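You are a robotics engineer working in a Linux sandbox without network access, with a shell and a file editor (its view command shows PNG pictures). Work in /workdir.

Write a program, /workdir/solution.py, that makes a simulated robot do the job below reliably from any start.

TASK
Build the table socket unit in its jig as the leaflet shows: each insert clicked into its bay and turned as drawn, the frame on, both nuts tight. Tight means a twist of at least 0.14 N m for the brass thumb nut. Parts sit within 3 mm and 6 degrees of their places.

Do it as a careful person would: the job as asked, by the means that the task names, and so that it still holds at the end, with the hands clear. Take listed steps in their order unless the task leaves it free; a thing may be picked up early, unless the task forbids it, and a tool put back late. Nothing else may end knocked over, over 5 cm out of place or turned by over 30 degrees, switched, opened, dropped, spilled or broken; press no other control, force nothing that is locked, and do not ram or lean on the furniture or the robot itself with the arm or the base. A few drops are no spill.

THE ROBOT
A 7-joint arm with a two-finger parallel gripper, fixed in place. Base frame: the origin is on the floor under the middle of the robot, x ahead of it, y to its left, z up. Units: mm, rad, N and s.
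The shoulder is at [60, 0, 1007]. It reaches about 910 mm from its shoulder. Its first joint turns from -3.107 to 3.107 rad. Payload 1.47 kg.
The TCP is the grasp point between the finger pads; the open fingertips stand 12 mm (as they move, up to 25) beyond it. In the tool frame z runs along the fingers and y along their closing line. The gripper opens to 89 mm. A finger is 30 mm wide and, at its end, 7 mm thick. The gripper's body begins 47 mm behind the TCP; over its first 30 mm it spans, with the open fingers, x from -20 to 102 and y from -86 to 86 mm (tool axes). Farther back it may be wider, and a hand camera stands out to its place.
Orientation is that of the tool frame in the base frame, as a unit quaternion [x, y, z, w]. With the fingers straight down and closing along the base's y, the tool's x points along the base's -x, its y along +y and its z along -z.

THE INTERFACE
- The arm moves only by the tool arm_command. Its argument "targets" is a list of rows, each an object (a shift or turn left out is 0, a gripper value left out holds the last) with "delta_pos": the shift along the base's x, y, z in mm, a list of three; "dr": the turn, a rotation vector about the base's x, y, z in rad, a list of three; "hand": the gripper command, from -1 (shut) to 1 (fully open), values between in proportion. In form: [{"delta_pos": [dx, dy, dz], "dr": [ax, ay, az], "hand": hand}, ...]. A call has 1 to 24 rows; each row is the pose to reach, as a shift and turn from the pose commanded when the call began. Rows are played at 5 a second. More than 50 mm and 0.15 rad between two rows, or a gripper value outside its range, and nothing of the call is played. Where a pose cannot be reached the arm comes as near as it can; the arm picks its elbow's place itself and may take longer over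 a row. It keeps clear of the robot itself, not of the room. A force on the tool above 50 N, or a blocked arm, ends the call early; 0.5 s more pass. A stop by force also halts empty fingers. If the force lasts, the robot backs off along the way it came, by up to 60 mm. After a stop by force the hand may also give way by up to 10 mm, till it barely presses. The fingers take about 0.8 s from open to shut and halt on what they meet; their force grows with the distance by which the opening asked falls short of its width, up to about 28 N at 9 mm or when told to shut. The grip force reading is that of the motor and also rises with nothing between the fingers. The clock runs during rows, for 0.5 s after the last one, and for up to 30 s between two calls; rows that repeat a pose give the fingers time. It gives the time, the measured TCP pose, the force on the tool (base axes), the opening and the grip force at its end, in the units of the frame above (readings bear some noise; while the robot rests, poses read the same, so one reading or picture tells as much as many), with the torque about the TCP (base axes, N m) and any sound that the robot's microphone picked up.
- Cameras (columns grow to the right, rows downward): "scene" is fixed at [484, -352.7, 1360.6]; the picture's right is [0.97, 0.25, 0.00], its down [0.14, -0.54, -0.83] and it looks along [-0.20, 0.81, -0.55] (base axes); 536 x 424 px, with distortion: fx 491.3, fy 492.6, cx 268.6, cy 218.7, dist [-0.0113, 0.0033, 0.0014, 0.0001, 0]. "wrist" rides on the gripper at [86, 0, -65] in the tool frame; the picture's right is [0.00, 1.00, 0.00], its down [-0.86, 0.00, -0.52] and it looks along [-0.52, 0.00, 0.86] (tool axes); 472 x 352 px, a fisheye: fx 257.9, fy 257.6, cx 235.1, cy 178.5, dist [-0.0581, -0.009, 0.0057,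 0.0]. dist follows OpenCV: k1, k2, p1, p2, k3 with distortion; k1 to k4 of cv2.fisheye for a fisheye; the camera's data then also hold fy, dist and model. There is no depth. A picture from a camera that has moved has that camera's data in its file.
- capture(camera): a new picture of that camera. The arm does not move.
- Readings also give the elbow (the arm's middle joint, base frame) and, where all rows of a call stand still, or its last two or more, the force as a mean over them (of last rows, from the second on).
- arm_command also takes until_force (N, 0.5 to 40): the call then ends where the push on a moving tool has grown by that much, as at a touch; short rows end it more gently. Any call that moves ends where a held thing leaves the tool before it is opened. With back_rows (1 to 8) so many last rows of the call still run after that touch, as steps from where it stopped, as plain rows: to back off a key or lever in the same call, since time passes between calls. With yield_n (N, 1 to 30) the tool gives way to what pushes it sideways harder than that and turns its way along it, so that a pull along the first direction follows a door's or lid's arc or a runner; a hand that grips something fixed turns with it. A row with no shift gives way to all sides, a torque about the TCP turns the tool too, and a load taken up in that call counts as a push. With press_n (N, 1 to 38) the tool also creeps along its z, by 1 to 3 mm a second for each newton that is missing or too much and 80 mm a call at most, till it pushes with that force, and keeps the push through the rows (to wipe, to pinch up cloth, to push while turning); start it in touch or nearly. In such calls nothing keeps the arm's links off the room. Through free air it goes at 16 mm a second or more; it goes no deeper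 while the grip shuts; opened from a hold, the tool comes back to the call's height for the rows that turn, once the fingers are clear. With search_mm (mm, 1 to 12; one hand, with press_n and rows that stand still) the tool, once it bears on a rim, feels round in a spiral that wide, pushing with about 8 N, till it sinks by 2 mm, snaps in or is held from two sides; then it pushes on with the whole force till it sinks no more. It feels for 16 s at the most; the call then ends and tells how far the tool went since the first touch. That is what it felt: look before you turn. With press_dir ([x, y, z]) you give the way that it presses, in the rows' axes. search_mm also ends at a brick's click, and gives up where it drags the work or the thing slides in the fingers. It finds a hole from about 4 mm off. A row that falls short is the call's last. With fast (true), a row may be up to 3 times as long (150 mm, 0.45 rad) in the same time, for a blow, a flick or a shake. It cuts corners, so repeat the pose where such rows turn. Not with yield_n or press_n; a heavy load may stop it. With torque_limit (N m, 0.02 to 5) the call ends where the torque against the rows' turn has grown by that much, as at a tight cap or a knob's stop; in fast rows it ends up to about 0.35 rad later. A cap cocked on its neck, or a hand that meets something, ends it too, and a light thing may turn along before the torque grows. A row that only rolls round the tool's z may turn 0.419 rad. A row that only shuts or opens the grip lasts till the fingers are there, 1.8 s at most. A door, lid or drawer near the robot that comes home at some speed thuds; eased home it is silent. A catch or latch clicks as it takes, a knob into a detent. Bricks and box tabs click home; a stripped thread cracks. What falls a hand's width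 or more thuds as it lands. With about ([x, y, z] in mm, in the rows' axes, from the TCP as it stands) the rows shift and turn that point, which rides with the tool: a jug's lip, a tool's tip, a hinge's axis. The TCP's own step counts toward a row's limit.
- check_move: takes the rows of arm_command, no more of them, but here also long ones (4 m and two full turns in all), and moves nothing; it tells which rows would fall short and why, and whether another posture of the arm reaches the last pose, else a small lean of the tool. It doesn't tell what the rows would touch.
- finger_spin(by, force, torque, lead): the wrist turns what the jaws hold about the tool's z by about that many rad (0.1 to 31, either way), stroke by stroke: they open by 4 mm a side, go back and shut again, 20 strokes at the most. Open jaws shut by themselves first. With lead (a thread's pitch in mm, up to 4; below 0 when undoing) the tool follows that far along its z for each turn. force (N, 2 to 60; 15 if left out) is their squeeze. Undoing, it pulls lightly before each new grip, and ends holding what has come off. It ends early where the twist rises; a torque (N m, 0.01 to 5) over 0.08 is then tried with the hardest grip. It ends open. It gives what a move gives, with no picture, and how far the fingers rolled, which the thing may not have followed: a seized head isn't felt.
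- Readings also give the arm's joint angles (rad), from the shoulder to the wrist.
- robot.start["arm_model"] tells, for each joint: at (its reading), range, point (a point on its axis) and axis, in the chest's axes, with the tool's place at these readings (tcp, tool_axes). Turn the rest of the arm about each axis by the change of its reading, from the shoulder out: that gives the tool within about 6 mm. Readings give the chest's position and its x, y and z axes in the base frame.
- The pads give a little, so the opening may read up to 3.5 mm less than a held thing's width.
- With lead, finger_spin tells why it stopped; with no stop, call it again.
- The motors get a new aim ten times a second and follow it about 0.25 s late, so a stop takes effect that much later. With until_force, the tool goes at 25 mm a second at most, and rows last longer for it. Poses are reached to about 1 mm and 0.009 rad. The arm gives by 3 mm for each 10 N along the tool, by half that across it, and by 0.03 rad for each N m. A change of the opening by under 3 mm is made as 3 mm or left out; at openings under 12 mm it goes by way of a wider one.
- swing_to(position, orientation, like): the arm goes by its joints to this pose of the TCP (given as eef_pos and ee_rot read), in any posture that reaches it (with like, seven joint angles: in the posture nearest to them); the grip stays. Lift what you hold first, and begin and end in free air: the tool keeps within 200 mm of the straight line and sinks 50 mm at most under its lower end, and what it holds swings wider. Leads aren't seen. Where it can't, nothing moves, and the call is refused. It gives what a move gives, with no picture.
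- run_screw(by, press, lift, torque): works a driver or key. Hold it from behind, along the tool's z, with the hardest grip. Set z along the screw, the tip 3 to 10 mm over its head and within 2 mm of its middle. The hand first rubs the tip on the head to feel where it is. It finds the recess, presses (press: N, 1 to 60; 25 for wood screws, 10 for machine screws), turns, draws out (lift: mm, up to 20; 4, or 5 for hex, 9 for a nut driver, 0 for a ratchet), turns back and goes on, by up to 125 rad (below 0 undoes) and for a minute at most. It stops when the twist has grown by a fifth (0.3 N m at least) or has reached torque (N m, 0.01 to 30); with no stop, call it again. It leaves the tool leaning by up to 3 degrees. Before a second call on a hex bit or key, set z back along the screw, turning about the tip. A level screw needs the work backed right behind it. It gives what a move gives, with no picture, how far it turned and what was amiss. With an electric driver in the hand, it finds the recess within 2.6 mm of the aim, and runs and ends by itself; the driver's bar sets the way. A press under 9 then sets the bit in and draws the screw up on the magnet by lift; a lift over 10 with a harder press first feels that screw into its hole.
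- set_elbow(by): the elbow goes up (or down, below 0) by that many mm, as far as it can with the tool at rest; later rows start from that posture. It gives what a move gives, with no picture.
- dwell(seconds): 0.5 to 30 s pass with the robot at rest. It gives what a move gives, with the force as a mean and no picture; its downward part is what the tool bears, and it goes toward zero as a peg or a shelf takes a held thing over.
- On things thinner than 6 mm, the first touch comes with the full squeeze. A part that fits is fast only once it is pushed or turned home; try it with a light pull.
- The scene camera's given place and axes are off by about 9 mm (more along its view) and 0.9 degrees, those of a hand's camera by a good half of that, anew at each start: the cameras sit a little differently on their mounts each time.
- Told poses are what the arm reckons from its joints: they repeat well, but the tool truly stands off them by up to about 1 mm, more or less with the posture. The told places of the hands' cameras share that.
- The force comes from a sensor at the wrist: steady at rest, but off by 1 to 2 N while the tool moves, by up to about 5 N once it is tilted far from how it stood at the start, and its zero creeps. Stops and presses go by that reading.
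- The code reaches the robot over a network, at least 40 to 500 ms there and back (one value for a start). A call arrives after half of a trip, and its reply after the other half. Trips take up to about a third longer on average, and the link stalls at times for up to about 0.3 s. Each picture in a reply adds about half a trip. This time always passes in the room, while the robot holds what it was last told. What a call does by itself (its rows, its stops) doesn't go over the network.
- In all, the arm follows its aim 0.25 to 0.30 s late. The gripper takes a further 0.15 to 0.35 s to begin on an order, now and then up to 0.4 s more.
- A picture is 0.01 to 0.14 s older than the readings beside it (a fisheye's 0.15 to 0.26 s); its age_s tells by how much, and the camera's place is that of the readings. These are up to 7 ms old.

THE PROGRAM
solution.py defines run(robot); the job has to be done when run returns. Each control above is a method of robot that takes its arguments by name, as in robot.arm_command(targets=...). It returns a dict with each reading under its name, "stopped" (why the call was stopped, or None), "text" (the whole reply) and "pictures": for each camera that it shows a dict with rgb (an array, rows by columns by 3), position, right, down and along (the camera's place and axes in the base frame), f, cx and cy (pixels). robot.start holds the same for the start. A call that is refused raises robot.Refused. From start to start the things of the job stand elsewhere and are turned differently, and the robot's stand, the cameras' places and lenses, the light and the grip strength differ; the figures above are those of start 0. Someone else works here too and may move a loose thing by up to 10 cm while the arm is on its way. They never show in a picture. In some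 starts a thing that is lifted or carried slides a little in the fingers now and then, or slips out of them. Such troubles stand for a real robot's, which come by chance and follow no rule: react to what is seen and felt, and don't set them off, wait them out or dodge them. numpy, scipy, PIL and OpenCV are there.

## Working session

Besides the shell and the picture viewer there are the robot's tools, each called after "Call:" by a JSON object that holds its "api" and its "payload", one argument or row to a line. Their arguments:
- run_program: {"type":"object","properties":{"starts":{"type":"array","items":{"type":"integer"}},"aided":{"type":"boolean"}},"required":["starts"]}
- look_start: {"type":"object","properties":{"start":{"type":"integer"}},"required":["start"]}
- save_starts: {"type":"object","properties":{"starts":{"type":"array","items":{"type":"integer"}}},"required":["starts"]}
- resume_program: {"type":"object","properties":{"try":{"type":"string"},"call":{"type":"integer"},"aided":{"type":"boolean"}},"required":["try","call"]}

Start 0 reads:
clock: 0.0
eef_pos: [103.1, 361.1, 1077.2]
ee_rot: [0.0, 1.0, 0.0, 0.0]
force: [0.0, 0.0, 0.0]
moment: [0.0, 0.0, 0.0]
grip_width: 88.9
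finger_force: 0.0
joint angles: [1.443, -0.389, 0.007, 2.108, 0.002, 1.422, -1.693]
elbow: [52.0, -61.9, 1298.1]
chest position: [-0.1, 0.0, 1006.9]
chest axes: [[1.0, 0.0, 0.0], [0.0, 1.0, 0.0], [0.0, 0.0, 1.0]]
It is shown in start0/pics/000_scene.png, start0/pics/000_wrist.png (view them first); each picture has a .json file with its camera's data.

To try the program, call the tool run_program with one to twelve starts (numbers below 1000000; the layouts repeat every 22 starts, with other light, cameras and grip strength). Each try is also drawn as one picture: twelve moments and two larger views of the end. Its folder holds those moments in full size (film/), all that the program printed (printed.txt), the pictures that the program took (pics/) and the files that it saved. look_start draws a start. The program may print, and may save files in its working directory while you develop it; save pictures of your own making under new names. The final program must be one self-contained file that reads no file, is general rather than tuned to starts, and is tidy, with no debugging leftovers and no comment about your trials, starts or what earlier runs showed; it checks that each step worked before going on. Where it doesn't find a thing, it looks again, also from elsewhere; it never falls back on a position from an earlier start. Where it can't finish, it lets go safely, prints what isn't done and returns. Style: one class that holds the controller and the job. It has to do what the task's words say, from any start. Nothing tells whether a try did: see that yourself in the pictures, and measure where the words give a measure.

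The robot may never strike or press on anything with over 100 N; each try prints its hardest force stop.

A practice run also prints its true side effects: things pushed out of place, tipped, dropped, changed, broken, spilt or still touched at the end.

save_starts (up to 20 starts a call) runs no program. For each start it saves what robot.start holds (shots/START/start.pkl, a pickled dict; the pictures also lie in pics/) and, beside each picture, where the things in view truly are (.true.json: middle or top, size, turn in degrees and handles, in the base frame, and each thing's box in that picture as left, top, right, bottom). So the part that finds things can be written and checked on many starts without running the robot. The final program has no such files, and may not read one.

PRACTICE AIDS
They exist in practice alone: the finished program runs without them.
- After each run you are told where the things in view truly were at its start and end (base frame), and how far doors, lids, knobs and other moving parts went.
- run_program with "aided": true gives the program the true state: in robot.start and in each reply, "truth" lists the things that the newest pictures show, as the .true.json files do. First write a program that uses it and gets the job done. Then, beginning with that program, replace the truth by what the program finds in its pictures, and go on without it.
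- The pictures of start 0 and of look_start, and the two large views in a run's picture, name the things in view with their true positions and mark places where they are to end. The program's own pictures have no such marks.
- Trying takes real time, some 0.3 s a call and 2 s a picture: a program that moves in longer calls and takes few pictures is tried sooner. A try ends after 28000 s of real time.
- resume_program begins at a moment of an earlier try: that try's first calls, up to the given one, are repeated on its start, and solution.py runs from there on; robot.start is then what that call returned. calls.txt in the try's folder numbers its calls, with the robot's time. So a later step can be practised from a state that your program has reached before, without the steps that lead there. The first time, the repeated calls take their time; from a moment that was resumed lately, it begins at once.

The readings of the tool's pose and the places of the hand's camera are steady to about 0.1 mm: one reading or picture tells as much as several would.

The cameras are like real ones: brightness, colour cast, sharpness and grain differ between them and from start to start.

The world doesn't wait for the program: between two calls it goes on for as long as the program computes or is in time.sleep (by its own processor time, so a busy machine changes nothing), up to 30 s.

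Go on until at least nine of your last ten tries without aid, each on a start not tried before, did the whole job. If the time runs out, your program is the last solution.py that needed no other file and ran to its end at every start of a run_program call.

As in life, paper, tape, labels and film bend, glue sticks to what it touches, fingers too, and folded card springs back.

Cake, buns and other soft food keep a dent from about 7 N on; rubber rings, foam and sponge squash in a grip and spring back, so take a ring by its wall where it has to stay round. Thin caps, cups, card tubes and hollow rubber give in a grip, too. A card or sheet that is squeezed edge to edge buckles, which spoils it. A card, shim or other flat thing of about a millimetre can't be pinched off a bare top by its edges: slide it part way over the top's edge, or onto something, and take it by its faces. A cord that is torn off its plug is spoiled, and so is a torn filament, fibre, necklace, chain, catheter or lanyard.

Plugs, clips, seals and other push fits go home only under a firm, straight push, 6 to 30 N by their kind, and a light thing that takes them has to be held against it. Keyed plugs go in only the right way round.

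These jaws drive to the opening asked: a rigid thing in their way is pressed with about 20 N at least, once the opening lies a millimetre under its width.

```bash
cd /workdir; ls -laR . | head -50; cat start0/pics/*.json; nproc; free -g; python3 -c "import cv2, scipy, numpy; print(cv2.__version__, scipy.__version__, numpy.__version__)"; python3 --version
```

```text
.:
total 16
drwxr-xr-x  4 agent agent 4096 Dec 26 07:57 .
drwxr-xr-x 22 root  root  4096 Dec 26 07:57 ..
drwxr-xr-x  2 agent agent 4096 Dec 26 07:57 pics
drwxr-xr-x  3 agent agent 4096 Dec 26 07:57 start0

./pics:
total 8
drwxr-xr-x 2 agent agent 4096 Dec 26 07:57 .
drwxr-xr-x 4 agent agent 4096 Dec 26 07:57 ..

./start0:
total 12
drwxr-xr-x 3 agent agent 4096 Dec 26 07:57 .
drwxr-xr-x 4 agent agent 4096 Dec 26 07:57 ..
drwxr-xr-x 2 agent agent 4096 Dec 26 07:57 pics

./start0/pics:
total 636
drwxr-xr-x 2 agent agent   4096 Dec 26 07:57 .
drwxr-xr-x 3 agent agent   4096 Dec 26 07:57 ..
-rw-r--r-- 1 agent agent    274 Jan  1  1970 000_scene.json
-rw-r--r-- 1 agent agent 369888 Jan  1  1970 000_scene.png
-rw-r--r-- 1 agent agent    265 Jan  1  1970 000_wrist.json
-rw-r--r-- 1 agent agent 258200 Jan  1  1970 000_wrist.png
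{"position": [484.0, -352.7, 1360.6], "right": [0.9695, 0.2453, 0.0], "down": [0.1356, -0.5359, -0.8333], "along": [-0.2044, 0.8079, -0.5528], "f": 491.3, "cx": 268.6, "cy": 218.7, "fy": 492.6, "dist": [-0.0113, 0.0033, 0.0014, 0.0001, 0], "model": "radial", "age_s": 0.044}{"position": [16.9, 359.8, 1141.8], "right": [0.0004, 1.0, 0.0006], "down": [0.8557, -0.0006, 0.5175], "along": [0.5175, 0.0004, -0.8557], "f": 257.9, "cx": 235.1, "cy": 178.5, "fy": 257.6, "dist": [-0.0581, -0.009, 0.0057, 0.0], "model": "fisheye", "age_s": 0.231}2
               total        used        free      shared  buff/cache   available
Mem:               3           0           3           0           0           3
Swap:              0           0           0
4.12.0 1.16.1 2.3.5
Python 3.13.15
```

View /workdir/start0/pics/000_scene.png

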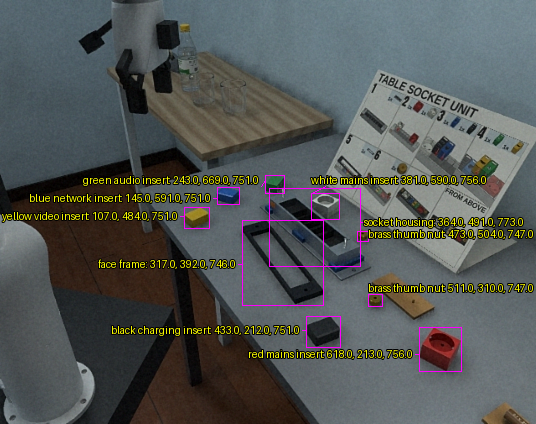

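View /workdir/start0/pics/000_wrist.png

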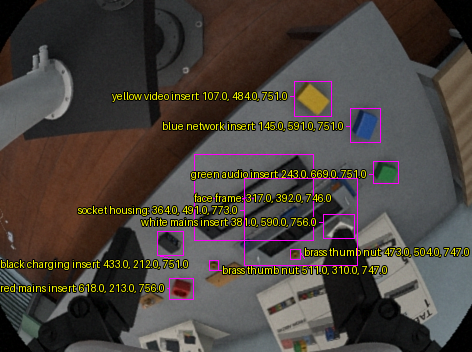

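Call:
{"api": "save_starts", "payload": {
  "starts": [0,1,2,3,4,5,6,7,8,9,10]
}}

```text
shots/0: start.pkl, pics/000_scene.true.json, pics/000_wrist.true.json
shots/1: start.pkl, pics/000_scene.true.json, pics/000_wrist.true.json
shots/2: start.pkl, pics/000_scene.true.json, pics/000_wrist.true.json
shots/3: start.pkl, pics/000_scene.true.json, pics/000_wrist.true.json
shots/4: start.pkl, pics/000_scene.true.json, pics/000_wrist.true.json
shots/5: start.pkl, pics/000_scene.true.json, pics/000_wrist.true.json
shots/6: start.pkl, pics/000_scene.true.json, pics/000_wrist.true.json
shots/7: start.pkl, pics/000_scene.true.json, pics/000_wrist.true.json
shots/8: start.pkl, pics/000_scene.true.json, pics/000_wrist.true.json
shots/9: start.pkl, pics/000_scene.true.json, pics/000_wrist.true.json
shots/10: start.pkl, pics/000_scene.true.json, pics/000_wrist.true.json
```

Call:
{"api": "look_start", "payload": {
  "start": 1
}}

```text
clock: 0.0
eef_pos: [427.7, 320.0, 1012.9]
ee_rot: [0.0, 1.0, 0.0, 0.0]
force: [0.0, 0.0, 0.0]
moment: [0.0, 0.0, 0.0]
grip_width: 88.9
finger_force: 0.0
joint angles: [0.667, 0.033, 0.051, 1.869, -0.002, 1.239, -2.424]
elbow: [107.0, 41.0, 1298.0]
chest position: [-0.1, 0.1, 1007.0]
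chest axes: [[1.0, 0.0, 0.0], [0.0, 1.0, 0.0], [0.0, 0.0, 1.0]]
pictures: runs/002_start1/pics/000_scene.png, runs/002_start1/pics/000_wrist.png
```

Call:
{"api": "save_starts", "payload": {
  "starts": [11,12,13,14,15,16,17,18,19,20,21]
}}

```text
shots/11: start.pkl, pics/000_scene.true.json, pics/000_wrist.true.json
shots/12: start.pkl, pics/000_scene.true.json, pics/000_wrist.true.json
shots/13: start.pkl, pics/000_scene.true.json, pics/000_wrist.true.json
shots/14: start.pkl, pics/000_scene.true.json, pics/000_wrist.true.json
shots/15: start.pkl, pics/000_scene.true.json, pics/000_wrist.true.json
shots/16: start.pkl, pics/000_scene.true.json, pics/000_wrist.true.json
shots/17: start.pkl, pics/000_scene.true.json, pics/000_wrist.true.json
shots/18: start.pkl, pics/000_scene.true.json, pics/000_wrist.true.json
shots/19: start.pkl, pics/000_scene.true.json, pics/000_wrist.true.json
shots/20: start.pkl, pics/000_scene.true.json, pics/000_wrist.true.json
shots/21: start.pkl, pics/000_scene.true.json, pics/000_wrist.true.json
```

```bash
cd /workdir; ls -R shots/0 runs; cat shots/0/pics/000_scene.true.json; echo; python3 -c "
import pickle
s=pickle.load(open('shots/0/start.pkl','rb'))
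for k,v in s.items():
    if k=='pictures':
        for c,p in v.items():
            print(c,{a:(b if a!='rgb' else b.shape) for a,b in p.items()})
    else: print(k,v)
"
```

```text
runs:
002_start1

runs/002_start1:
pics

runs/002_start1/pics:
000_scene.json
000_scene.png
000_wrist.json
000_wrist.png

shots/0:
pics
start.pkl

shots/0/pics:
000_scene.json
000_scene.png
000_scene.true.json
000_wrist.json
000_wrist.png
000_wrist.true.json
{"time_s": 0.0, "things": [{"name": "face frame", "centre": [317.0, 392.0, 746.0], "size": [252.0, 58.0, 12.0], "yaw": -51.0, "tilt": 0, "foot_top_z": [740.0, 752.0], "box": [242, 220, 323, 305]}, {"name": "white mains insert", "centre": [381.0, 590.0, 756.0], "size": [45.0, 45.0, 32.0], "yaw": -27.0, "tilt": 0, "foot_top_z": [740.0, 772.0], "box": [311, 193, 339, 219]}, {"name": "black charging insert", "centre": [433.0, 212.0, 751.0], "size": [22.0, 45.0, 32.0], "yaw": 129.0, "tilt": 90, "foot_top_z": [740.0, 762.0], "box": [306, 316, 340, 347]}, {"name": "blue network insert", "centre": [145.0, 591.0, 751.0], "size": [22.0, 45.0, 32.0], "yaw": 77.0, "tilt": 90, "foot_top_z": [740.0, 762.0], "box": [217, 187, 239, 204]}, {"name": "yellow video insert", "centre": [107.0, 484.0, 751.0], "size": [22.0, 45.0, 32.0], "yaw": 145.0, "tilt": 90, "foot_top_z": [740.0, 762.0], "box": [184, 207, 209, 228]}, {"name": "green audio insert", "centre": [243.0, 669.0, 751.0], "size": [22.0, 45.0, 32.0], "yaw": -10.0, "tilt": 90, "foot_top_z": [740.0, 762.0], "box": [265, 175, 284, 193]}, {"name": "red mains insert", "centre": [618.0, 213.0, 756.0], "size": [45.0, 45.0, 32.0], "yaw": 65.0, "tilt": 0, "foot_top_z": [740.0, 772.0], "box": [419, 327, 461, 371]}, {"name": "brass thumb nut", "centre": [473.0, 504.0, 747.0], "size": [22.0, 22.0, 14.0], "yaw":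 134.0, "tilt": 0, "foot_top_z": [740.0, 754.0], "box": [357, 231, 368, 241]}, {"name": "brass thumb nut", "centre": [511.0, 310.0, 747.0], "size": [22.0, 22.0, 14.0], "yaw": -140.0, "tilt": 0, "foot_top_z": [740.0, 754.0], "box": [368, 294, 382, 306]}, {"name": "socket housing", "centre": [364.0, 491.0, 773.0], "size": [250.0, 56.0, 57.0], "yaw": -45.0, "tilt": 0, "foot_top_z": [745.0, 802.0], "box": [269, 188, 360, 266]}]}
stopped None
text clock: 0.0
eef_pos: [103.1, 361.1, 1077.2]
ee_rot: [0.0, 1.0, 0.0, 0.0]
force: [0.0, 0.0, 0.0]
moment: [0.0, 0.0, 0.0]
grip_width: 88.9
finger_force: 0.0
joint angles: [1.443, -0.389, 0.007, 2.108, 0.002, 1.422, -1.693]
elbow: [52.0, -61.9, 1298.1]
chest position: [-0.1, 0.0, 1006.9]
chest axes: [[1.0, 0.0, 0.0], [0.0, 1.0, 0.0], [0.0, 0.0, 1.0]]
clock 0.0
eef_pos [103.1, 361.1, 1077.2]
ee_rot [0.0, 1.0, 0.0, 0.0]
force [0.0, 0.0, 0.0]
moment [0.0, 0.0, 0.0]
grip_width 88.9
finger_force 0.0
joint angles [1.443, -0.389, 0.007, 2.108, 0.002, 1.422, -1.693]
elbow [52.0, -61.9, 1298.1]
chest position [-0.1, 0.0, 1006.9]
chest axes [[1.0, 0.0, 0.0], [0.0, 1.0, 0.0], [0.0, 0.0, 1.0]]
scene {'position': array([ 484. , -352.7, 1360.6]), 'right': array([0.9695, 0.2453, 0.    ]), 'down': array([ 0.1356, -0.5359, -0.8333]), 'along': array([-0.2044,  0.8079, -0.5528]), 'f': 491.3, 'cx': 268.6, 'cy': 218.7, 'fy': 492.6, 'dist': array([-0.0113,  0.0033,  0.0014,  0.0001,  0.    ]), 'model': 'radial', 'age_s': 0.044, 'rgb': (424, 536, 3)}
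wrist {'position': array([  16.9,  359.8, 1141.8]), 'right': array([4.e-04, 1.e+00, 6.e-04]), 'down': array([ 8.557e-01, -6.000e-04,  5.175e-01]), 'along': array([ 5.175e-01,  4.000e-04, -8.557e-01]), 'f': 257.9, 'cx': 235.1, 'cy': 178.5, 'fy': 257.6, 'dist': array([-0.0581, -0.009 ,  0.0057,  0.    ]), 'model': 'fisheye', 'age_s': 0.231, 'rgb': (352, 472, 3)}
arm_model {'at': [1.44391, -0.38938, 0.00663, 2.10888, 0.00244, 1.42192, -1.69227], 'range': [[-3.05433, 3.05433], [-2.02458, 2.05949], [-3.05433, 3.05433], [-0.05236, 3.15905], [-3.05433, 3.05433], [-1.65806, 3.10669], [-3.05433, 3.05433]], 'point': [[60.0, 0.0, 0.0], [60.0, 0.0, 0.0], [45.9, -110.3, 271.1], [51.7, -62.1, 291.0], [93.8, 285.6, 316.8], [93.8, 285.6, 316.8], [103.0, 361.0, 219.9]], 'axis': [[0.0, 0.0, 1.0], [-0.992, 0.1266, 0.0], [-0.048, -0.3765, 0.9252], [-0.9927, 0.1204, -0.0025], [0.1195, 0.9817, -0.1483], [-0.9927, 0.1208, -0.0001], [0.0001, 0.0, -1.0]], 'slides': [False, False, False, False, False, False, False], 'tcp': [103.0, 361.0, 70.1], 'tool_axes': [[-1.0, -0.0004, -0.0001], [-0.0004, 1.0, 0.0], [0.0001, 0.0, -1.0]]}
```

View /workdir/runs/002_start1/pics/000_scene.png

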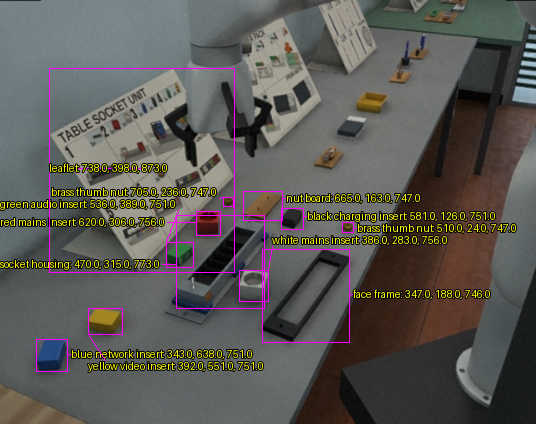

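```bash
cd /workdir; mkdir -p tmp; cat > mont.py <<'E'
import pickle, numpy as np, cv2, json
for part,(a,b) in enumerate([(0,6),(6,12),(12,18),(18,22)]):
    ims=[]
    for i in range(a,b):
        s=pickle.load(open(f'shots/{i}/start.pkl','rb'))
        im=s['pictures']['scene']['rgb'][:,:,::-1].copy()
        im=cv2.resize(im,(536,424))
        cv2.putText(im,str(i),(5,25),0,0.9,(0,255,255),2)
        ims.append(im)
    while len(ims)<6: ims.append(np.zeros_like(ims[0]))
    cv2.imwrite(f'tmp/m{part}.png',np.vstack([np.hstack(ims[:3]),np.hstack(ims[3:])]))
for i in range(22):
    s=pickle.load(open(f'shots/{i}/start.pkl','rb'))
    th={}
    for c in ('scene','wrist'):
        for t in json.load(open(f'shots/{i}/pics/000_{c}.true.json'))['things']:
            th[(t['name'],tuple(t['centre']))]=t
    print('==',i,s['eef_pos'],s['pictures']['scene']['position'],s['pictures']['scene']['rgb'].shape,s['pictures']['wrist']['rgb'].shape, s['chest position'])
    if i<4:
      for k in sorted(th):
        t=th[k]; print('   ',t['name'],t['centre'],t['size'],t['yaw'],t['tilt'],t['foot_top_z'])
E
python3 mont.py
```

```text
== 0 [103.1, 361.1, 1077.2] [ 484.  -352.7 1360.6] (424, 536, 3) (352, 472, 3) [-0.1, 0.0, 1006.9]
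    black charging insert [433.0, 212.0, 751.0] [22.0, 45.0, 32.0] 129.0 90 [740.0, 762.0]
    blue network insert [145.0, 591.0, 751.0] [22.0, 45.0, 32.0] 77.0 90 [740.0, 762.0]
    brass thumb nut [473.0, 504.0, 747.0] [22.0, 22.0, 14.0] 134.0 0 [740.0, 754.0]
    brass thumb nut [511.0, 310.0, 747.0] [22.0, 22.0, 14.0] -140.0 0 [740.0, 754.0]
    face frame [317.0, 392.0, 746.0] [252.0, 58.0, 12.0] -51.0 0 [740.0, 752.0]
    green audio insert [243.0, 669.0, 751.0] [22.0, 45.0, 32.0] -10.0 90 [740.0, 762.0]
    red mains insert [618.0, 213.0, 756.0] [45.0, 45.0, 32.0] 65.0 0 [740.0, 772.0]
    socket housing [364.0, 491.0, 773.0] [250.0, 56.0, 57.0] -45.0 0 [745.0, 802.0]
    white mains insert [381.0, 590.0, 756.0] [45.0, 45.0, 32.0] -27.0 0 [740.0, 772.0]
    yellow video insert [107.0, 484.0, 751.0] [22.0, 45.0, 32.0] 145.0 90 [740.0, 762.0]
== 1 [427.7, 320.0, 1012.9] [-339.9  524.1 1400.7] (424, 536, 3) (352, 472, 3) [-0.1, 0.1, 1007.0]
    black charging insert [581.0, 126.0, 751.0] [22.0, 45.0, 32.0] 44.0 90 [740.0, 762.0]
    blue network insert [343.0, 638.0, 751.0] [22.0, 45.0, 32.0] 74.0 90 [740.0, 762.0]
    brass thumb nut [510.0, 24.0, 747.0] [22.0, 22.0, 14.0] 3.0 0 [740.0, 754.0]
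    brass thumb nut [705.0, 236.0, 747.0] [22.0, 22.0, 14.0] 135.0 0 [740.0, 754.0]
    face frame [347.0, 188.0, 746.0] [252.0, 58.0, 12.0] 130.0 0 [740.0, 752.0]
    green audio insert [536.0, 389.0, 751.0] [22.0, 45.0, 32.0] -140.0 90 [740.0, 762.0]
    leaflet [738.0, 398.0, 873.0] [420.0, 193.0, 265.0] -43.0 0 [740.0, 1005.0]
    nut board [665.0, 163.0, 747.0] [110.0, 50.0, 15.0] -45.0 0 [740.0, 755.0]
    red mains insert [620.0, 306.0, 756.0] [45.0, 45.0, 32.0] -110.0 0 [740.0, 772.0]
    socket housing [470.0, 315.0, 773.0] [250.0, 56.0, 57.0] -45.0 0 [745.0, 802.0]
    white mains insert [386.0, 283.0, 756.0] [45.0, 45.0, 32.0] -121.0 0 [740.0, 772.0]
    yellow video insert [392.0, 551.0, 751.0] [22.0, 45.0, 32.0] -33.0 90 [740.0, 762.0]
== 2 [463.4, -6.4, 1001.5] [ 233.9  808.4 1417.5] (424, 536, 3) (352, 472, 3) [-0.0, 0.0, 1006.9]
    black charging insert [477.0, -174.0, 751.0] [22.0, 45.0, 32.0] 167.0 90 [740.0, 762.0]
    blue network insert [740.0, 357.0, 751.0] [22.0, 45.0, 32.0] -25.0 90 [740.0, 762.0]
    brass thumb nut [722.0, 150.0, 747.0] [22.0, 22.0, 14.0] 28.0 0 [740.0, 754.0]
    brass thumb nut [729.0, 62.0, 747.0] [22.0, 22.0, 14.0] -171.0 0 [740.0, 754.0]
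    face frame [492.0, 168.0, 746.0] [252.0, 58.0, 12.0] -93.0 0 [740.0, 752.0]
    green audio insert [542.0, 352.0, 751.0] [22.0, 45.0, 32.0] 125.0 90 [740.0, 762.0]
    nut board [685.0, -105.0, 747.0] [110.0, 50.0, 15.0] -90.0 0 [740.0, 755.0]
    red mains insert [550.0, -108.0, 756.0] [45.0, 45.0, 32.0] 159.0 0 [740.0, 772.0]
    socket housing [655.0, 140.0, 773.0] [250.0, 56.0, 57.0] -90.0 0 [745.0, 802.0]
    white mains insert [645.0, 373.0, 756.0] [45.0, 45.0, 32.0] 171.0 0 [740.0, 772.0]
    yellow video insert [737.0, 473.0, 751.0] [22.0, 45.0, 32.0] -122.0 90 [740.0, 762.0]
== 3 [262.5, 456.3, 1068.0] [-307.7  608.  1367.8] (424, 536, 3) (352, 472, 3) [0.2, 0.0, 1006.9]
    black charging insert [494.0, 151.0, 751.0] [22.0, 45.0, 32.0] -53.0 90 [740.0, 762.0]
    blue network insert [191.0, 444.0, 751.0] [22.0, 45.0, 32.0] -73.0 90 [740.0, 762.0]
    brass thumb nut [468.0, 442.0, 747.0] [22.0, 22.0, 14.0] -48.0 0 [740.0, 754.0]
    brass thumb nut [588.0, 188.0, 755.0] [22.0, 22.0, 14.0] -106.0 0 [748.0, 762.0]
    face frame [285.0, 282.0, 746.0] [252.0, 58.0, 12.0] -77.0 0 [740.0, 752.0]
    green audio insert [266.0, 556.0, 751.0] [22.0, 45.0, 32.0] -76.0 90 [740.0, 762.0]
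    red mains insert [717.0, 171.0, 756.0] [45.0, 45.0, 32.0] 119.0 0 [740.0, 772.0]
    socket housing [400.0, 385.0, 773.0] [250.0, 56.0, 57.0] -45.0 0 [745.0, 802.0]
    white mains insert [99.0, 414.0, 756.0] [45.0, 45.0, 32.0] -62.0 0 [740.0, 772.0]
    yellow video insert [372.0, 678.0, 751.0] [22.0, 45.0, 32.0] -121.0 90 [740.0, 762.0]
== 4 [383.4, 169.8, 997.2] [-303.3  388.7 1358.2] (424, 536, 3) (352, 472, 3) [0.1, 0.1, 1006.9]
== 5 [121.8, 445.9, 1093.7] [ 359.3 -492.5 1668.9] (424, 536, 3) (352, 472, 3) [0.0, -0.1, 1006.9]
== 6 [184.7, 324.2, 1020.2] [ 573.  -263.4 1378.8] (424, 536, 3) (352, 472, 3) [-0.0, 0.0, 1007.0]
== 7 [415.9, -36.4, 1030.2] [  17.1  677.7 1490.9] (424, 536, 3) (352, 472, 3) [0.1, -0.1, 1006.9]
== 8 [277.9, 278.7, 1027.1] [-386.8  590.5 1447.1] (424, 536, 3) (352, 472, 3) [-0.1, -0.1, 1006.9]
== 9 [67.4, 446.7, 1030.8] [ 645.3 -270.9 1483.6] (424, 536, 3) (352, 472, 3) [-0.1, -0.1, 1007.1]
== 10 [449.3, 111.2, 1009.1] [-430.3  488.6 1431.4] (424, 536, 3) (352, 472, 3) [0.0, 0.0, 1007.2]
== 11 [263.0, 377.6, 1093.1] [-489.5  672.5 1832.9] (424, 536, 3) (352, 472, 3) [-0.1, -0.0, 1006.8]
== 12 [341.6, 150.0, 992.3] [-407.9  350.3 1490.4] (424, 536, 3) (352, 472, 3) [-0.0, -0.1, 1006.9]
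== 13 [454.4, 280.4, 1024.0] [-466.1  525.6 1426.1] (424, 536, 3) (352, 472, 3) [0.0, 0.2, 1006.9]
== 14 [442.8, 133.8, 995.4] [-319.6  480.3 1469.3] (424, 536, 3) (352, 472, 3) [-0.0, 0.1, 1007.0]
== 15 [258.4, 366.6, 999.7] [ 449.3 -336.4 1375.2] (424, 536, 3) (352, 472, 3) [0.0, -0.1, 1007.1]
== 16 [-35.1, 499.2, 1090.5] [ 456.2  -50.3 1547.9] (424, 536, 3) (352, 472, 3) [0.2, 0.1, 1007.0]
== 17 [408.2, 173.2, 1043.6] [-278.4  618.9 1411.1] (424, 536, 3) (352, 472, 3) [0.1, 0.1, 1007.0]
== 18 [259.5, 311.0, 1097.3] [ 498.  -442.9 1839.2] (424, 536, 3) (352, 472, 3) [0.1, 0.1, 1007.1]
== 19 [397.1, -274.1, 1056.0] [ -56.3  808.9 1616.2] (424, 536, 3) (352, 472, 3) [-0.0, -0.1, 1006.9]
== 20 [203.9, 322.6, 1034.3] [-386.1  668.  1391.6] (424, 536, 3) (352, 472, 3) [0.0, 0.1, 1006.9]
== 21 [494.9, 73.1, 1064.1] [-399.5  538.8 1439.9] (424, 536, 3) (352, 472, 3) [-0.1, 0.0, 1007.1]
```

View /workdir/tmp/m0.png

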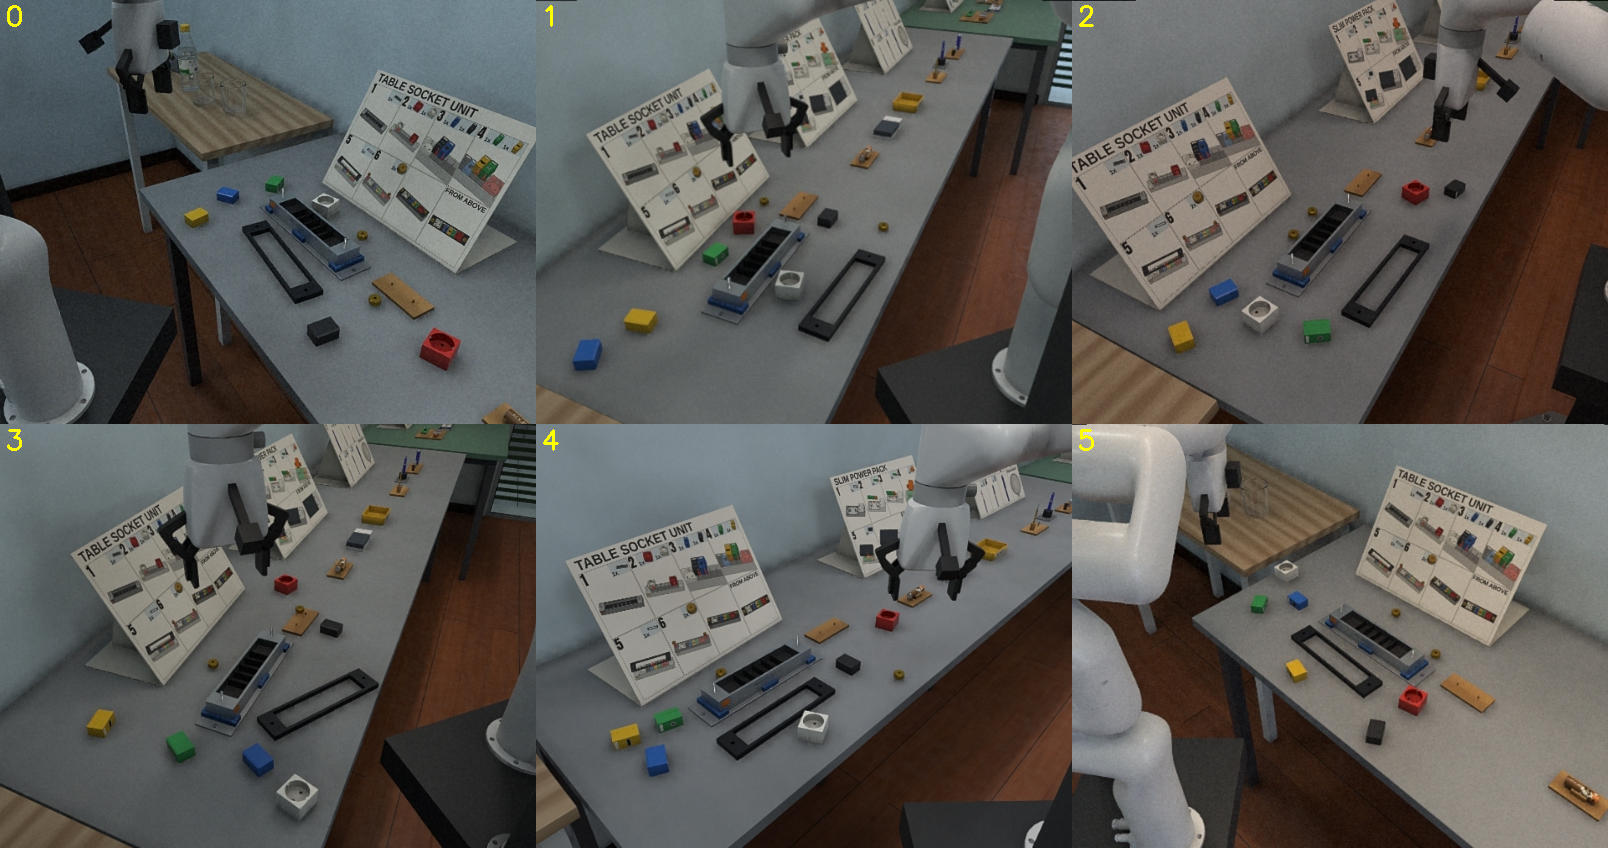

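View /workdir/tmp/m1.png

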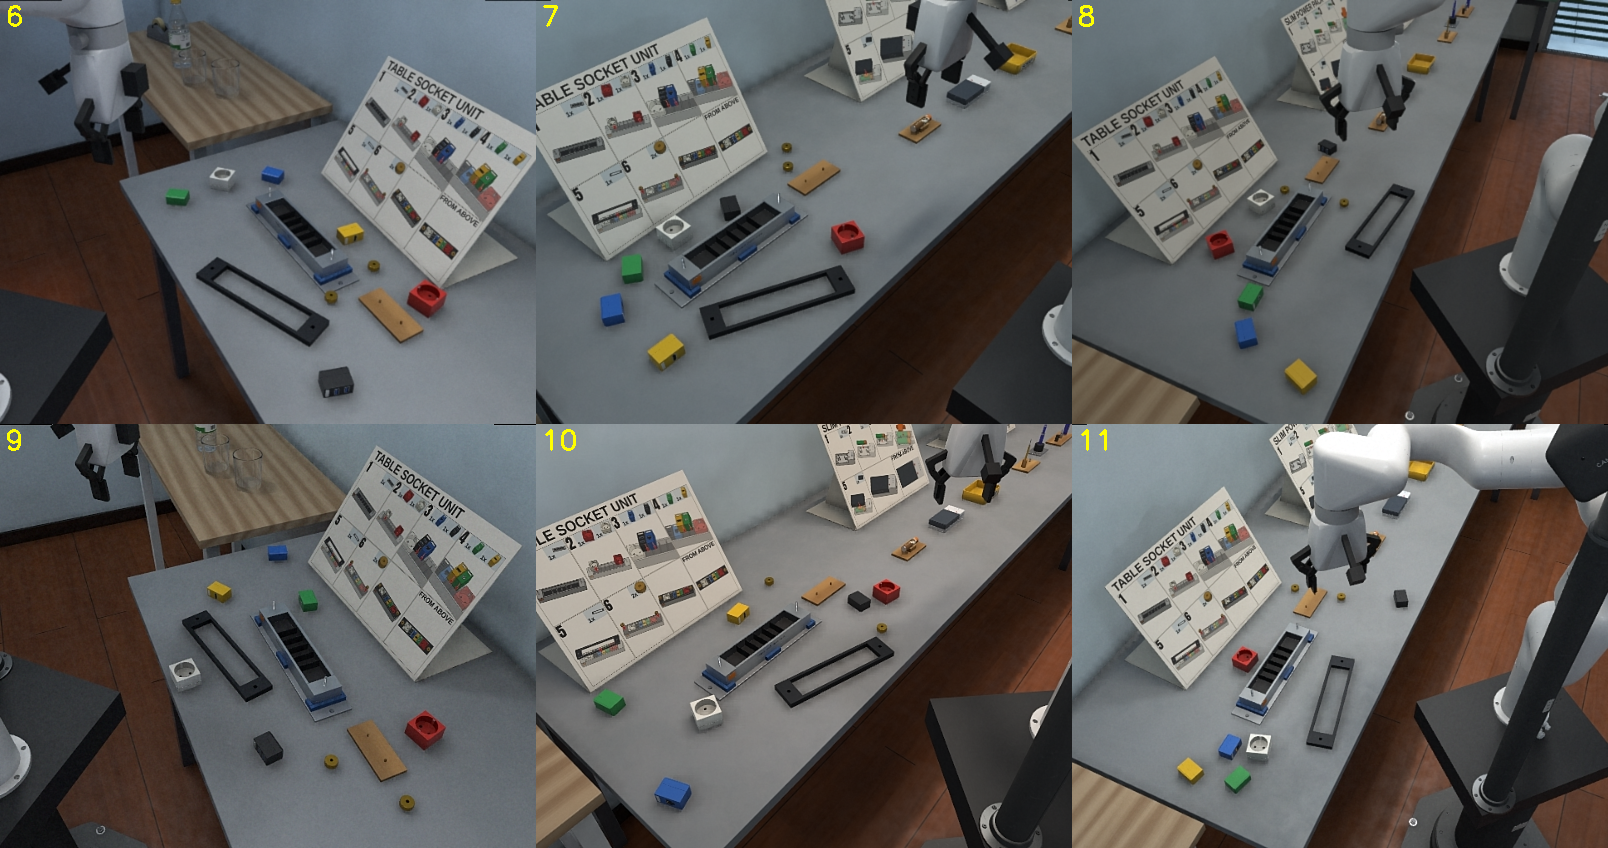

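View /workdir/tmp/m2.png

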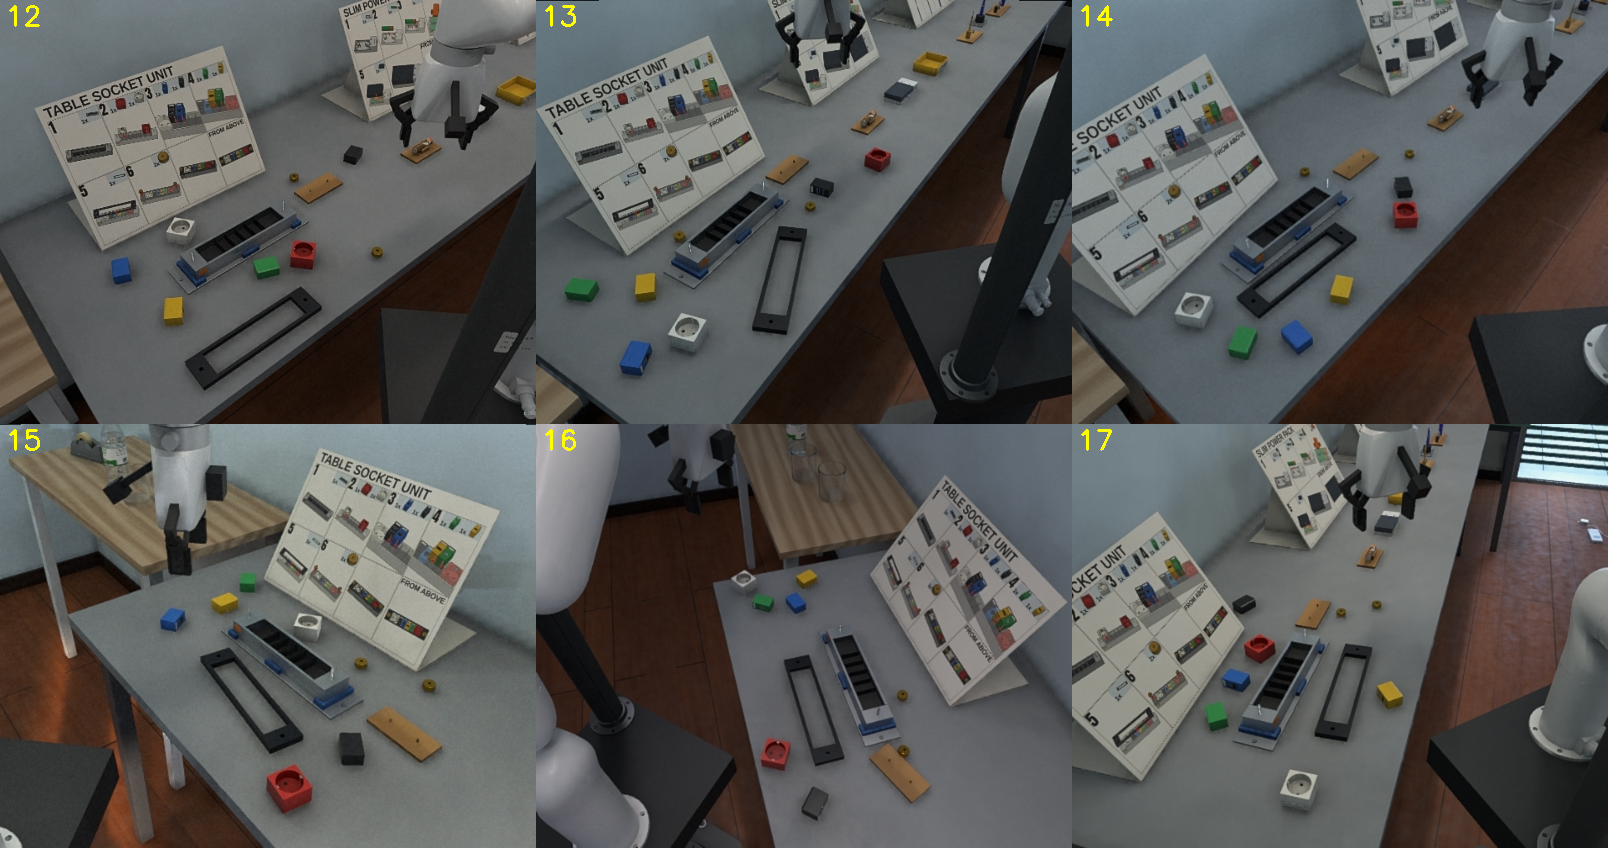

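View /workdir/tmp/m3.png

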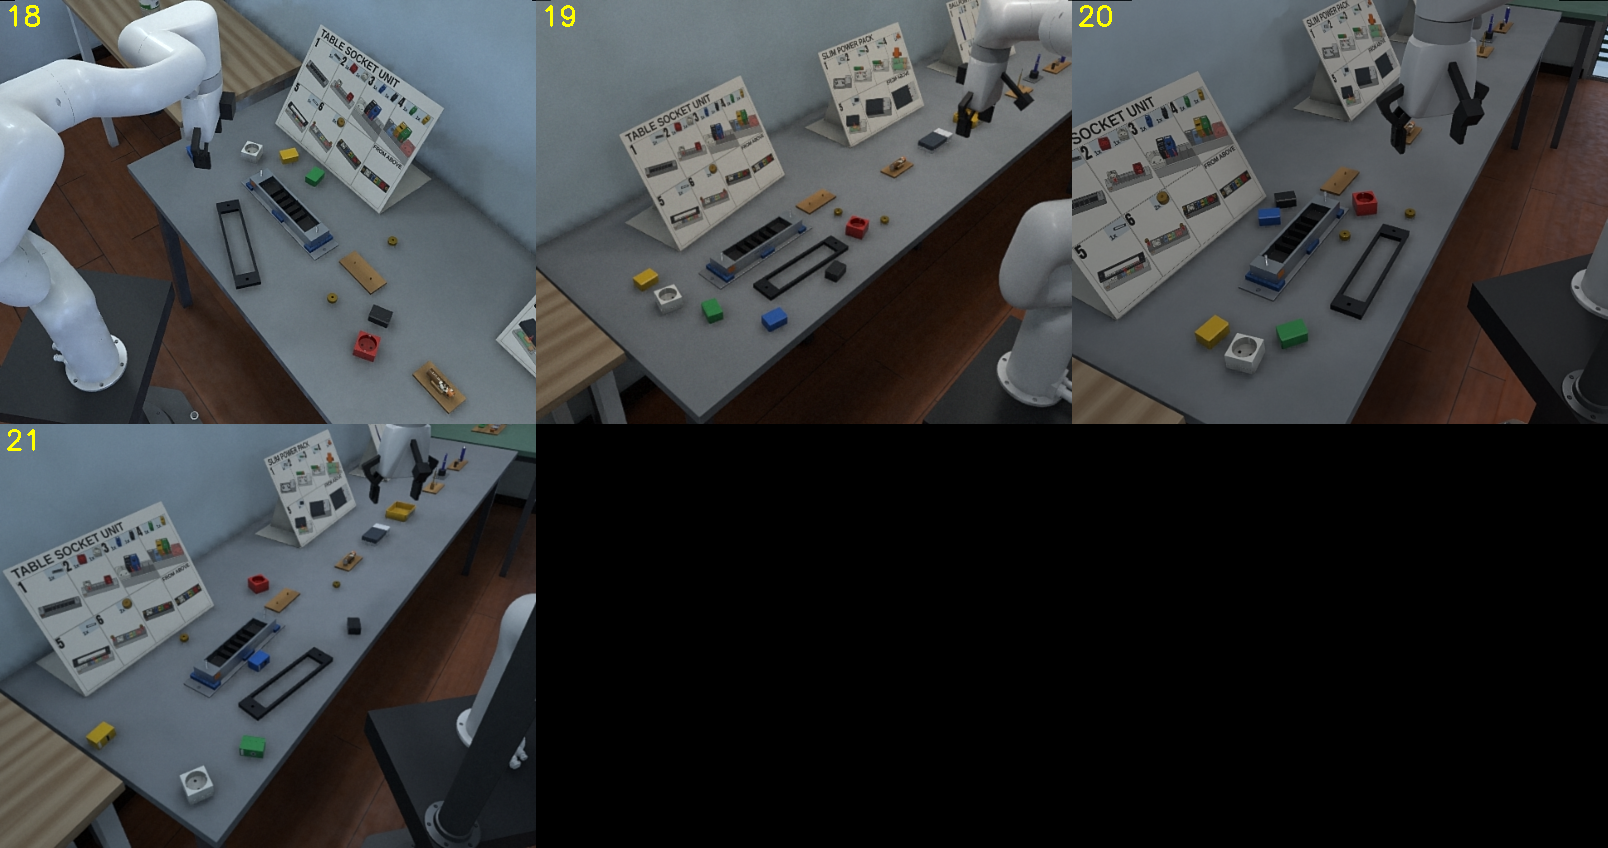

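```bash
cd /workdir; cat > tab.py <<'E'
import pickle, numpy as np, json
for i in range(22):
    s=pickle.load(open(f'shots/{i}/start.pkl','rb'))
    th={}
    for c in ('scene','wrist'):
        for t in json.load(open(f'shots/{i}/pics/000_{c}.true.json'))['things']:
            th[(t['name'],tuple(t['centre']))]=t
    H=[t for t in th.values() if t['name']=='socket housing'][0]
    a=np.radians(H['yaw']); R=np.array([[np.cos(a),np.sin(a)],[-np.sin(a),np.cos(a)]])
    out=[]
    for k in sorted(th):
        t=th[k]
        if t is H: continue
        p=R@(np.array(t['centre'][:2])-H['centre'][:2])
        nm=t['name'].split()[0][:5]
        out.append(f"{nm}({p[0]:.0f},{p[1]:.0f},{t['centre'][2]:.0f}|{(t['yaw']-H['yaw']+180)%360-180:.0f}{'' if t['tilt']==0 else 'T' if t['tilt']==90 else '?'+str(t['tilt'])})")
    rb=R@(np.array([60,0])-H['centre'][:2])
    print(i,H['centre'],H['yaw'],'shoulder',rb.round(),'\n    ',' '.join(out))
E
python3 tab.py
```

```text
0 [364.0, 491.0, 773.0] -45.0 shoulder [ 132. -562.] 
     black(246,-148,751|174T) blue(-226,-84,751|122T) brass(68,86,747|179) brass(232,-24,747|-95) face(37,-103,746|-6) green(-211,40,751|35T) red(376,-17,756|110) white(-58,82,756|18) yello(-177,-187,751|-170T)
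1 [470.0, 315.0, 773.0] -45.0 shoulder [ -67. -513.] 
     black(212,-55,751|89T) blue(-318,139,751|119T) brass(234,-177,747|48) brass(222,110,747|-180) face(3,-177,746|175) green(-6,99,751|-95T) leafl(131,248,873|2) nut(245,30,747|0) red(112,100,756|-65) white(-37,-82,756|-76) yello(-222,112,751|12T)
2 [655.0, 140.0, 773.0] -90.0 shoulder [ 140. -595.] 
     black(314,-178,751|-103T) blue(-217,85,751|65T) brass(-10,67,747|118) brass(78,74,747|-81) face(-28,-163,746|-3) green(-212,-113,751|-145T) nut(245,30,747|0) red(248,-105,756|-111) white(-233,-10,756|-99) yello(-333,82,751|-32T)
3 [400.0, 385.0, 773.0] -45.0 shoulder [  32. -513.] 
     black(232,-99,751|-8T) blue(-190,-106,751|-28T) brass(8,88,747|-3) brass(272,-6,755|-61) face(-8,-154,746|-32) green(-216,26,751|-31T) red(375,73,756|164) white(-233,-192,756|-17) yello(-227,187,751|-76T)
4 [470.0, 456.0, 773.0] -45.0 shoulder [  33. -612.] 
     black(163,-101,751|1T) blue(-271,-45,751|-27T) brass(214,-199,747|28) brass(-44,74,747|125) face(-45,-107,746|-1) green(-202,28,751|-106T) nut(245,30,747|0) red(371,-57,756|15) white(-34,-182,756|-153) yello(-279,43,751|-111T)Traceback (most recent call last):
  File "/workdir/tab.py", line 8, in <module>
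    H=[t for t in th.values() if t['name']=='socket housing'][0]
      ~~~~~~~~~~~~~~~~~~~~~~~~~~~~~~~~~~~~~~~~~~~~~~~~~~~~~~~^^^
IndexError: list index out of range
```

```bash
cd /workdir; sed -i "s/    H=\[t for t in th.values() if t\['name'\]=='socket housing'\]\[0\]/    H=[t for t in th.values() if t['name']=='socket housing']\n    if not H: print(i,'no housing',[(t['name'],t['centre'],t['yaw']) for t in th.values()]); continue\n    H=H[0]/" tab.py; python3 tab.py | tail -n +11
```

```text
5 no housing [('face frame', [342.0, 438.0, 746.0], -48.0), ('white mains insert', [207.0, 763.0, 756.0], -44.0), ('black charging insert', [427.0, 226.0, 751.0], 167.0), ('blue network insert', [246.0, 644.0, 751.0], -138.0), ('yellow video insert', [257.0, 395.0, 751.0], -152.0), ('green audio insert', [149.0, 629.0, 751.0], -9.0), ('red mains insert', [508.0, 305.0, 756.0], -32.0), ('brass thumb nut', [492.0, 601.0, 747.0], -76.0), ('brass thumb nut', [574.0, 454.0, 747.0], -9.0)]
6 [435.0, 491.0, 773.0] -45.0 shoulder [  82. -612.] 
     black(311,-130,751|-18T) blue(-215,66,751|125T) brass(167,-37,747|-27) brass(141,78,747|124) face(105,-145,746|22) green(-243,-160,751|141T) red(257,100,756|102) white(-250,-45,756|41) yello(46,94,751|-5T)
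7 [605.0, 240.0, 773.0] -90.0 shoulder [ 240. -545.] 
     black(58,80,751|-29T) blue(-235,35,751|-30T) brass(229,91,747|-57) brass(276,140,747|-167) cell(540,-30,750|0) face(-36,-145,746|-25) green(-162,85,751|146T) leaki(540,-30,762|0) nut(245,30,747|0) red(146,-140,756|156) white(-60,99,756|-88) yello(-225,-94,751|-91T)
8 [364.0, 421.0, 773.0] -45.0 shoulder [  83. -513.] 
     black(339,58,751|164T) blue(-269,-59,751|-48T) brass(136,-77,747|-13) brass(126,78,747|-15) face(124,-177,746|174) green(-196,-23,751|-85T) nut(245,30,747|0) red(-104,108,756|54) white(53,100,756|-16) yello(-305,-187,751|-22T)
9 no housing [('face frame', [299.0, 377.0, 746.0], -35.0), ('white mains insert', [262.0, 287.0, 756.0], -131.0), ('black charging insert', [463.0, 199.0, 751.0], -128.0), ('blue network insert', [276.0, 728.0, 751.0], 118.0), ('yellow video insert', [211.0, 540.0, 751.0], -105.0), ('green audio insert', [402.0, 586.0, 751.0], -146.0), ('red mains insert', [698.0, 329.0, 756.0], 148.0), ('brass thumb nut', [696.0, 188.0, 747.0], -164.0), ('brass thumb nut', [567.0, 215.0, 747.0], -117.0)]
10 no housing [('face frame', [251.0, 381.0, 746.0], 119.0), ('white mains insert', [154.0, 629.0, 756.0], -159.0), ('black charging insert', [464.0, 300.0, 751.0], -57.0), ('blue network insert', [0.0, 671.0, 751.0], 156.0), ('yellow video insert', [444.0, 578.0, 751.0], -124.0), ('green audio insert', [200.0, 811.0, 751.0], -33.0), ('red mains insert', [488.0, 231.0, 756.0], -55.0), ('brass thumb nut', [367.0, 266.0, 747.0], 41.0), ('brass thumb nut', [570.0, 505.0, 747.0], -143.0), ('leaking brown cell', [689.0, 124.0, 762.0], -45.0), ('cell rest', [689.0, 124.0, 750.0], -45.0), ('nut board', [523.0, 375.0, 747.0], -45.0)]
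11 [364.0, 491.0, 773.0] -45.0 shoulder [ 132. -562.] 
     black(349,-190,751|-127T) blue(-233,-10,751|-89T) brass(291,-40,747|32) brass(271,90,747|-19) face(-26,-156,746|-168) green(-293,-65,751|74T) red(-12,81,756|-5) white(-211,-70,756|-72) yello(-317,35,751|-15T)
12 [293.0, 491.0, 773.0] -45.0 shoulder [ 182. -512.] 
     black(391,63,751|52T) blue(-225,89,751|-22T) brass(194,-194,747|-23) brass(223,91,747|4) cell(540,-30,750|0) face(-109,-188,746|179) green(-4,-86,751|68T) leaki(540,-30,762|0) nut(245,30,747|0) red(70,-110,756|-140) white(-81,100,756|-144) yello(-195,-59,751|-33T)
13 [293.0, 491.0, 773.0] -45.0 shoulder [ 182. -512.] 
     black(222,-78,751|-173T) blue(-313,-65,751|-66T) brass(-69,75,747|86) brass(153,-91,747|-39) cell(540,-30,750|0) face(-40,-151,746|-155) green(-268,118,751|24T) leafl(52,209,873|-3) leaki(540,-30,762|0) nut(245,30,747|0) red(382,-134,756|-4) white(-236,-103,756|-75) yello(-202,29,751|134T)
14 no housing [('face frame', [294.0, 512.0, 746.0], -48.0), ('white mains insert', [203.0, 693.0, 756.0], -17.0), ('black charging insert', [495.0, 283.0, 751.0], 92.0), ('blue network insert', [140.0, 522.0, 751.0], -54.0), ('yellow video insert', [230.0, 440.0, 751.0], 72.0), ('green audio insert', [137.0, 608.0, 751.0], 71.0), ('red mains insert', [403.0, 296.0, 756.0], 176.0), ('brass thumb nut', [569.0, 494.0, 747.0], 113.0), ('brass thumb nut', [616.0, 245.0, 747.0], -119.0), ('nut board', [594.0, 375.0, 747.0], -45.0), ('leaking brown cell', [760.0, 124.0, 762.0], -45.0), ('cell rest', [760.0, 124.0, 750.0], -45.0)]
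15 [400.0, 456.0, 773.0] -45.0 shoulder [  82. -563.] 
     black(223,-63,751|52T) blue(-231,-98,751|33T) brass(86,99,747|-180) brass(199,148,747|71) face(30,-110,746|-9) green(-260,105,751|49T) leafl(-54,254,873|2) nut(245,30,747|0) red(226,-187,756|-9) white(-47,89,756|127) yello(-218,16,751|-180T)
16 no housing [('face frame', [242.0, 385.0, 746.0], -46.0), ('white mains insert', [-76.0, 615.0, 756.0], -107.0), ('black charging insert', [343.0, 209.0, 751.0], 2.0), ('blue network insert', [71.0, 621.0, 751.0], 61.0), ('yellow video insert', [54.0, 709.0, 751.0], 155.0), ('green audio insert', [1.0, 583.0, 751.0], -80.0), ('red mains insert', [236.0, 253.0, 756.0], 16.0), ('brass thumb nut', [444.0, 379.0, 749.0], 152.0), ('brass thumb nut', [397.0, 498.0, 747.0], -32.0)]
17 [400.0, 385.0, 773.0] -45.0 shoulder [  32. -513.] 
     black(225,197,751|66T) blue(-19,95,751|174T) brass(316,-103,747|30) brass(261,-32,747|157) face(27,-113,746|4) green(-117,87,751|-52T) nut(245,30,747|0) red(77,88,756|158) white(-222,-113,756|3) yello(25,-199,751|131T)
18 [400.0, 456.0, 773.0] -45.0 shoulder [  82. -563.] 
     black(355,-20,751|150T) blue(-309,-83,751|-98T) brass(257,-74,747|127) brass(223,144,747|99) face(2,-155,746|-23) green(-47,124,751|-163T) red(392,-93,756|32) white(-214,41,756|31) yello(-147,116,751|161T)
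19 no housing [('face frame', [585.0, 64.0, 746.0], -93.0), ('white mains insert', [712.0, 348.0, 756.0], 73.0), ('black charging insert', [515.0, 30.0, 751.0], 9.0), ('blue network insert', [512.0, 232.0, 751.0], -13.0), ('yellow video insert', [801.0, 342.0, 751.0], 0.0), ('green audio insert', [624.0, 303.0, 751.0], -110.0), ('red mains insert', [576.0, -127.0, 756.0], -163.0), ('brass thumb nut', [658.0, -154.0, 747.0], 18.0), ('brass thumb nut', [550.0, -211.0, 747.0], 171.0), ('leaking brown cell', [675.0, -450.0, 762.0], -90.0)]
20 [364.0, 491.0, 773.0] -45.0 shoulder [ 132. -562.] 
     black(110,98,751|41T) blue(40,95,751|35T) brass(60,-71,747|122) brass(193,-163,747|-17) face(4,-158,746|1) green(-206,-107,751|49T) red(171,-65,756|129) white(-276,-66,756|101) yello(-262,8,751|82T)
21 no housing [('face frame', [278.0, 360.0, 746.0], 125.0), ('white mains insert', [47.0, 577.0, 756.0], 16.0), ('black charging insert', [434.0, 152.0, 751.0], 76.0), ('blue network insert', [350.0, 415.0, 751.0], -139.0), ('yellow video insert', [197.0, 755.0, 751.0], -133.0), ('green audio insert', [113.0, 467.0, 751.0], 159.0), ('red mains insert', [671.0, 359.0, 756.0], -159.0), ('brass thumb nut', [636.0, 134.0, 747.0], -110.0), ('brass thumb nut', [473.0, 581.0, 747.0], -7.0), ('leaking brown cell', [760.0, 53.0, 762.0], -45.0), ('nut board', [594.0, 304.0, 747.0], -45.0), ('cell rest', [760.0, 53.0, 750.0], -45.0)]
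```

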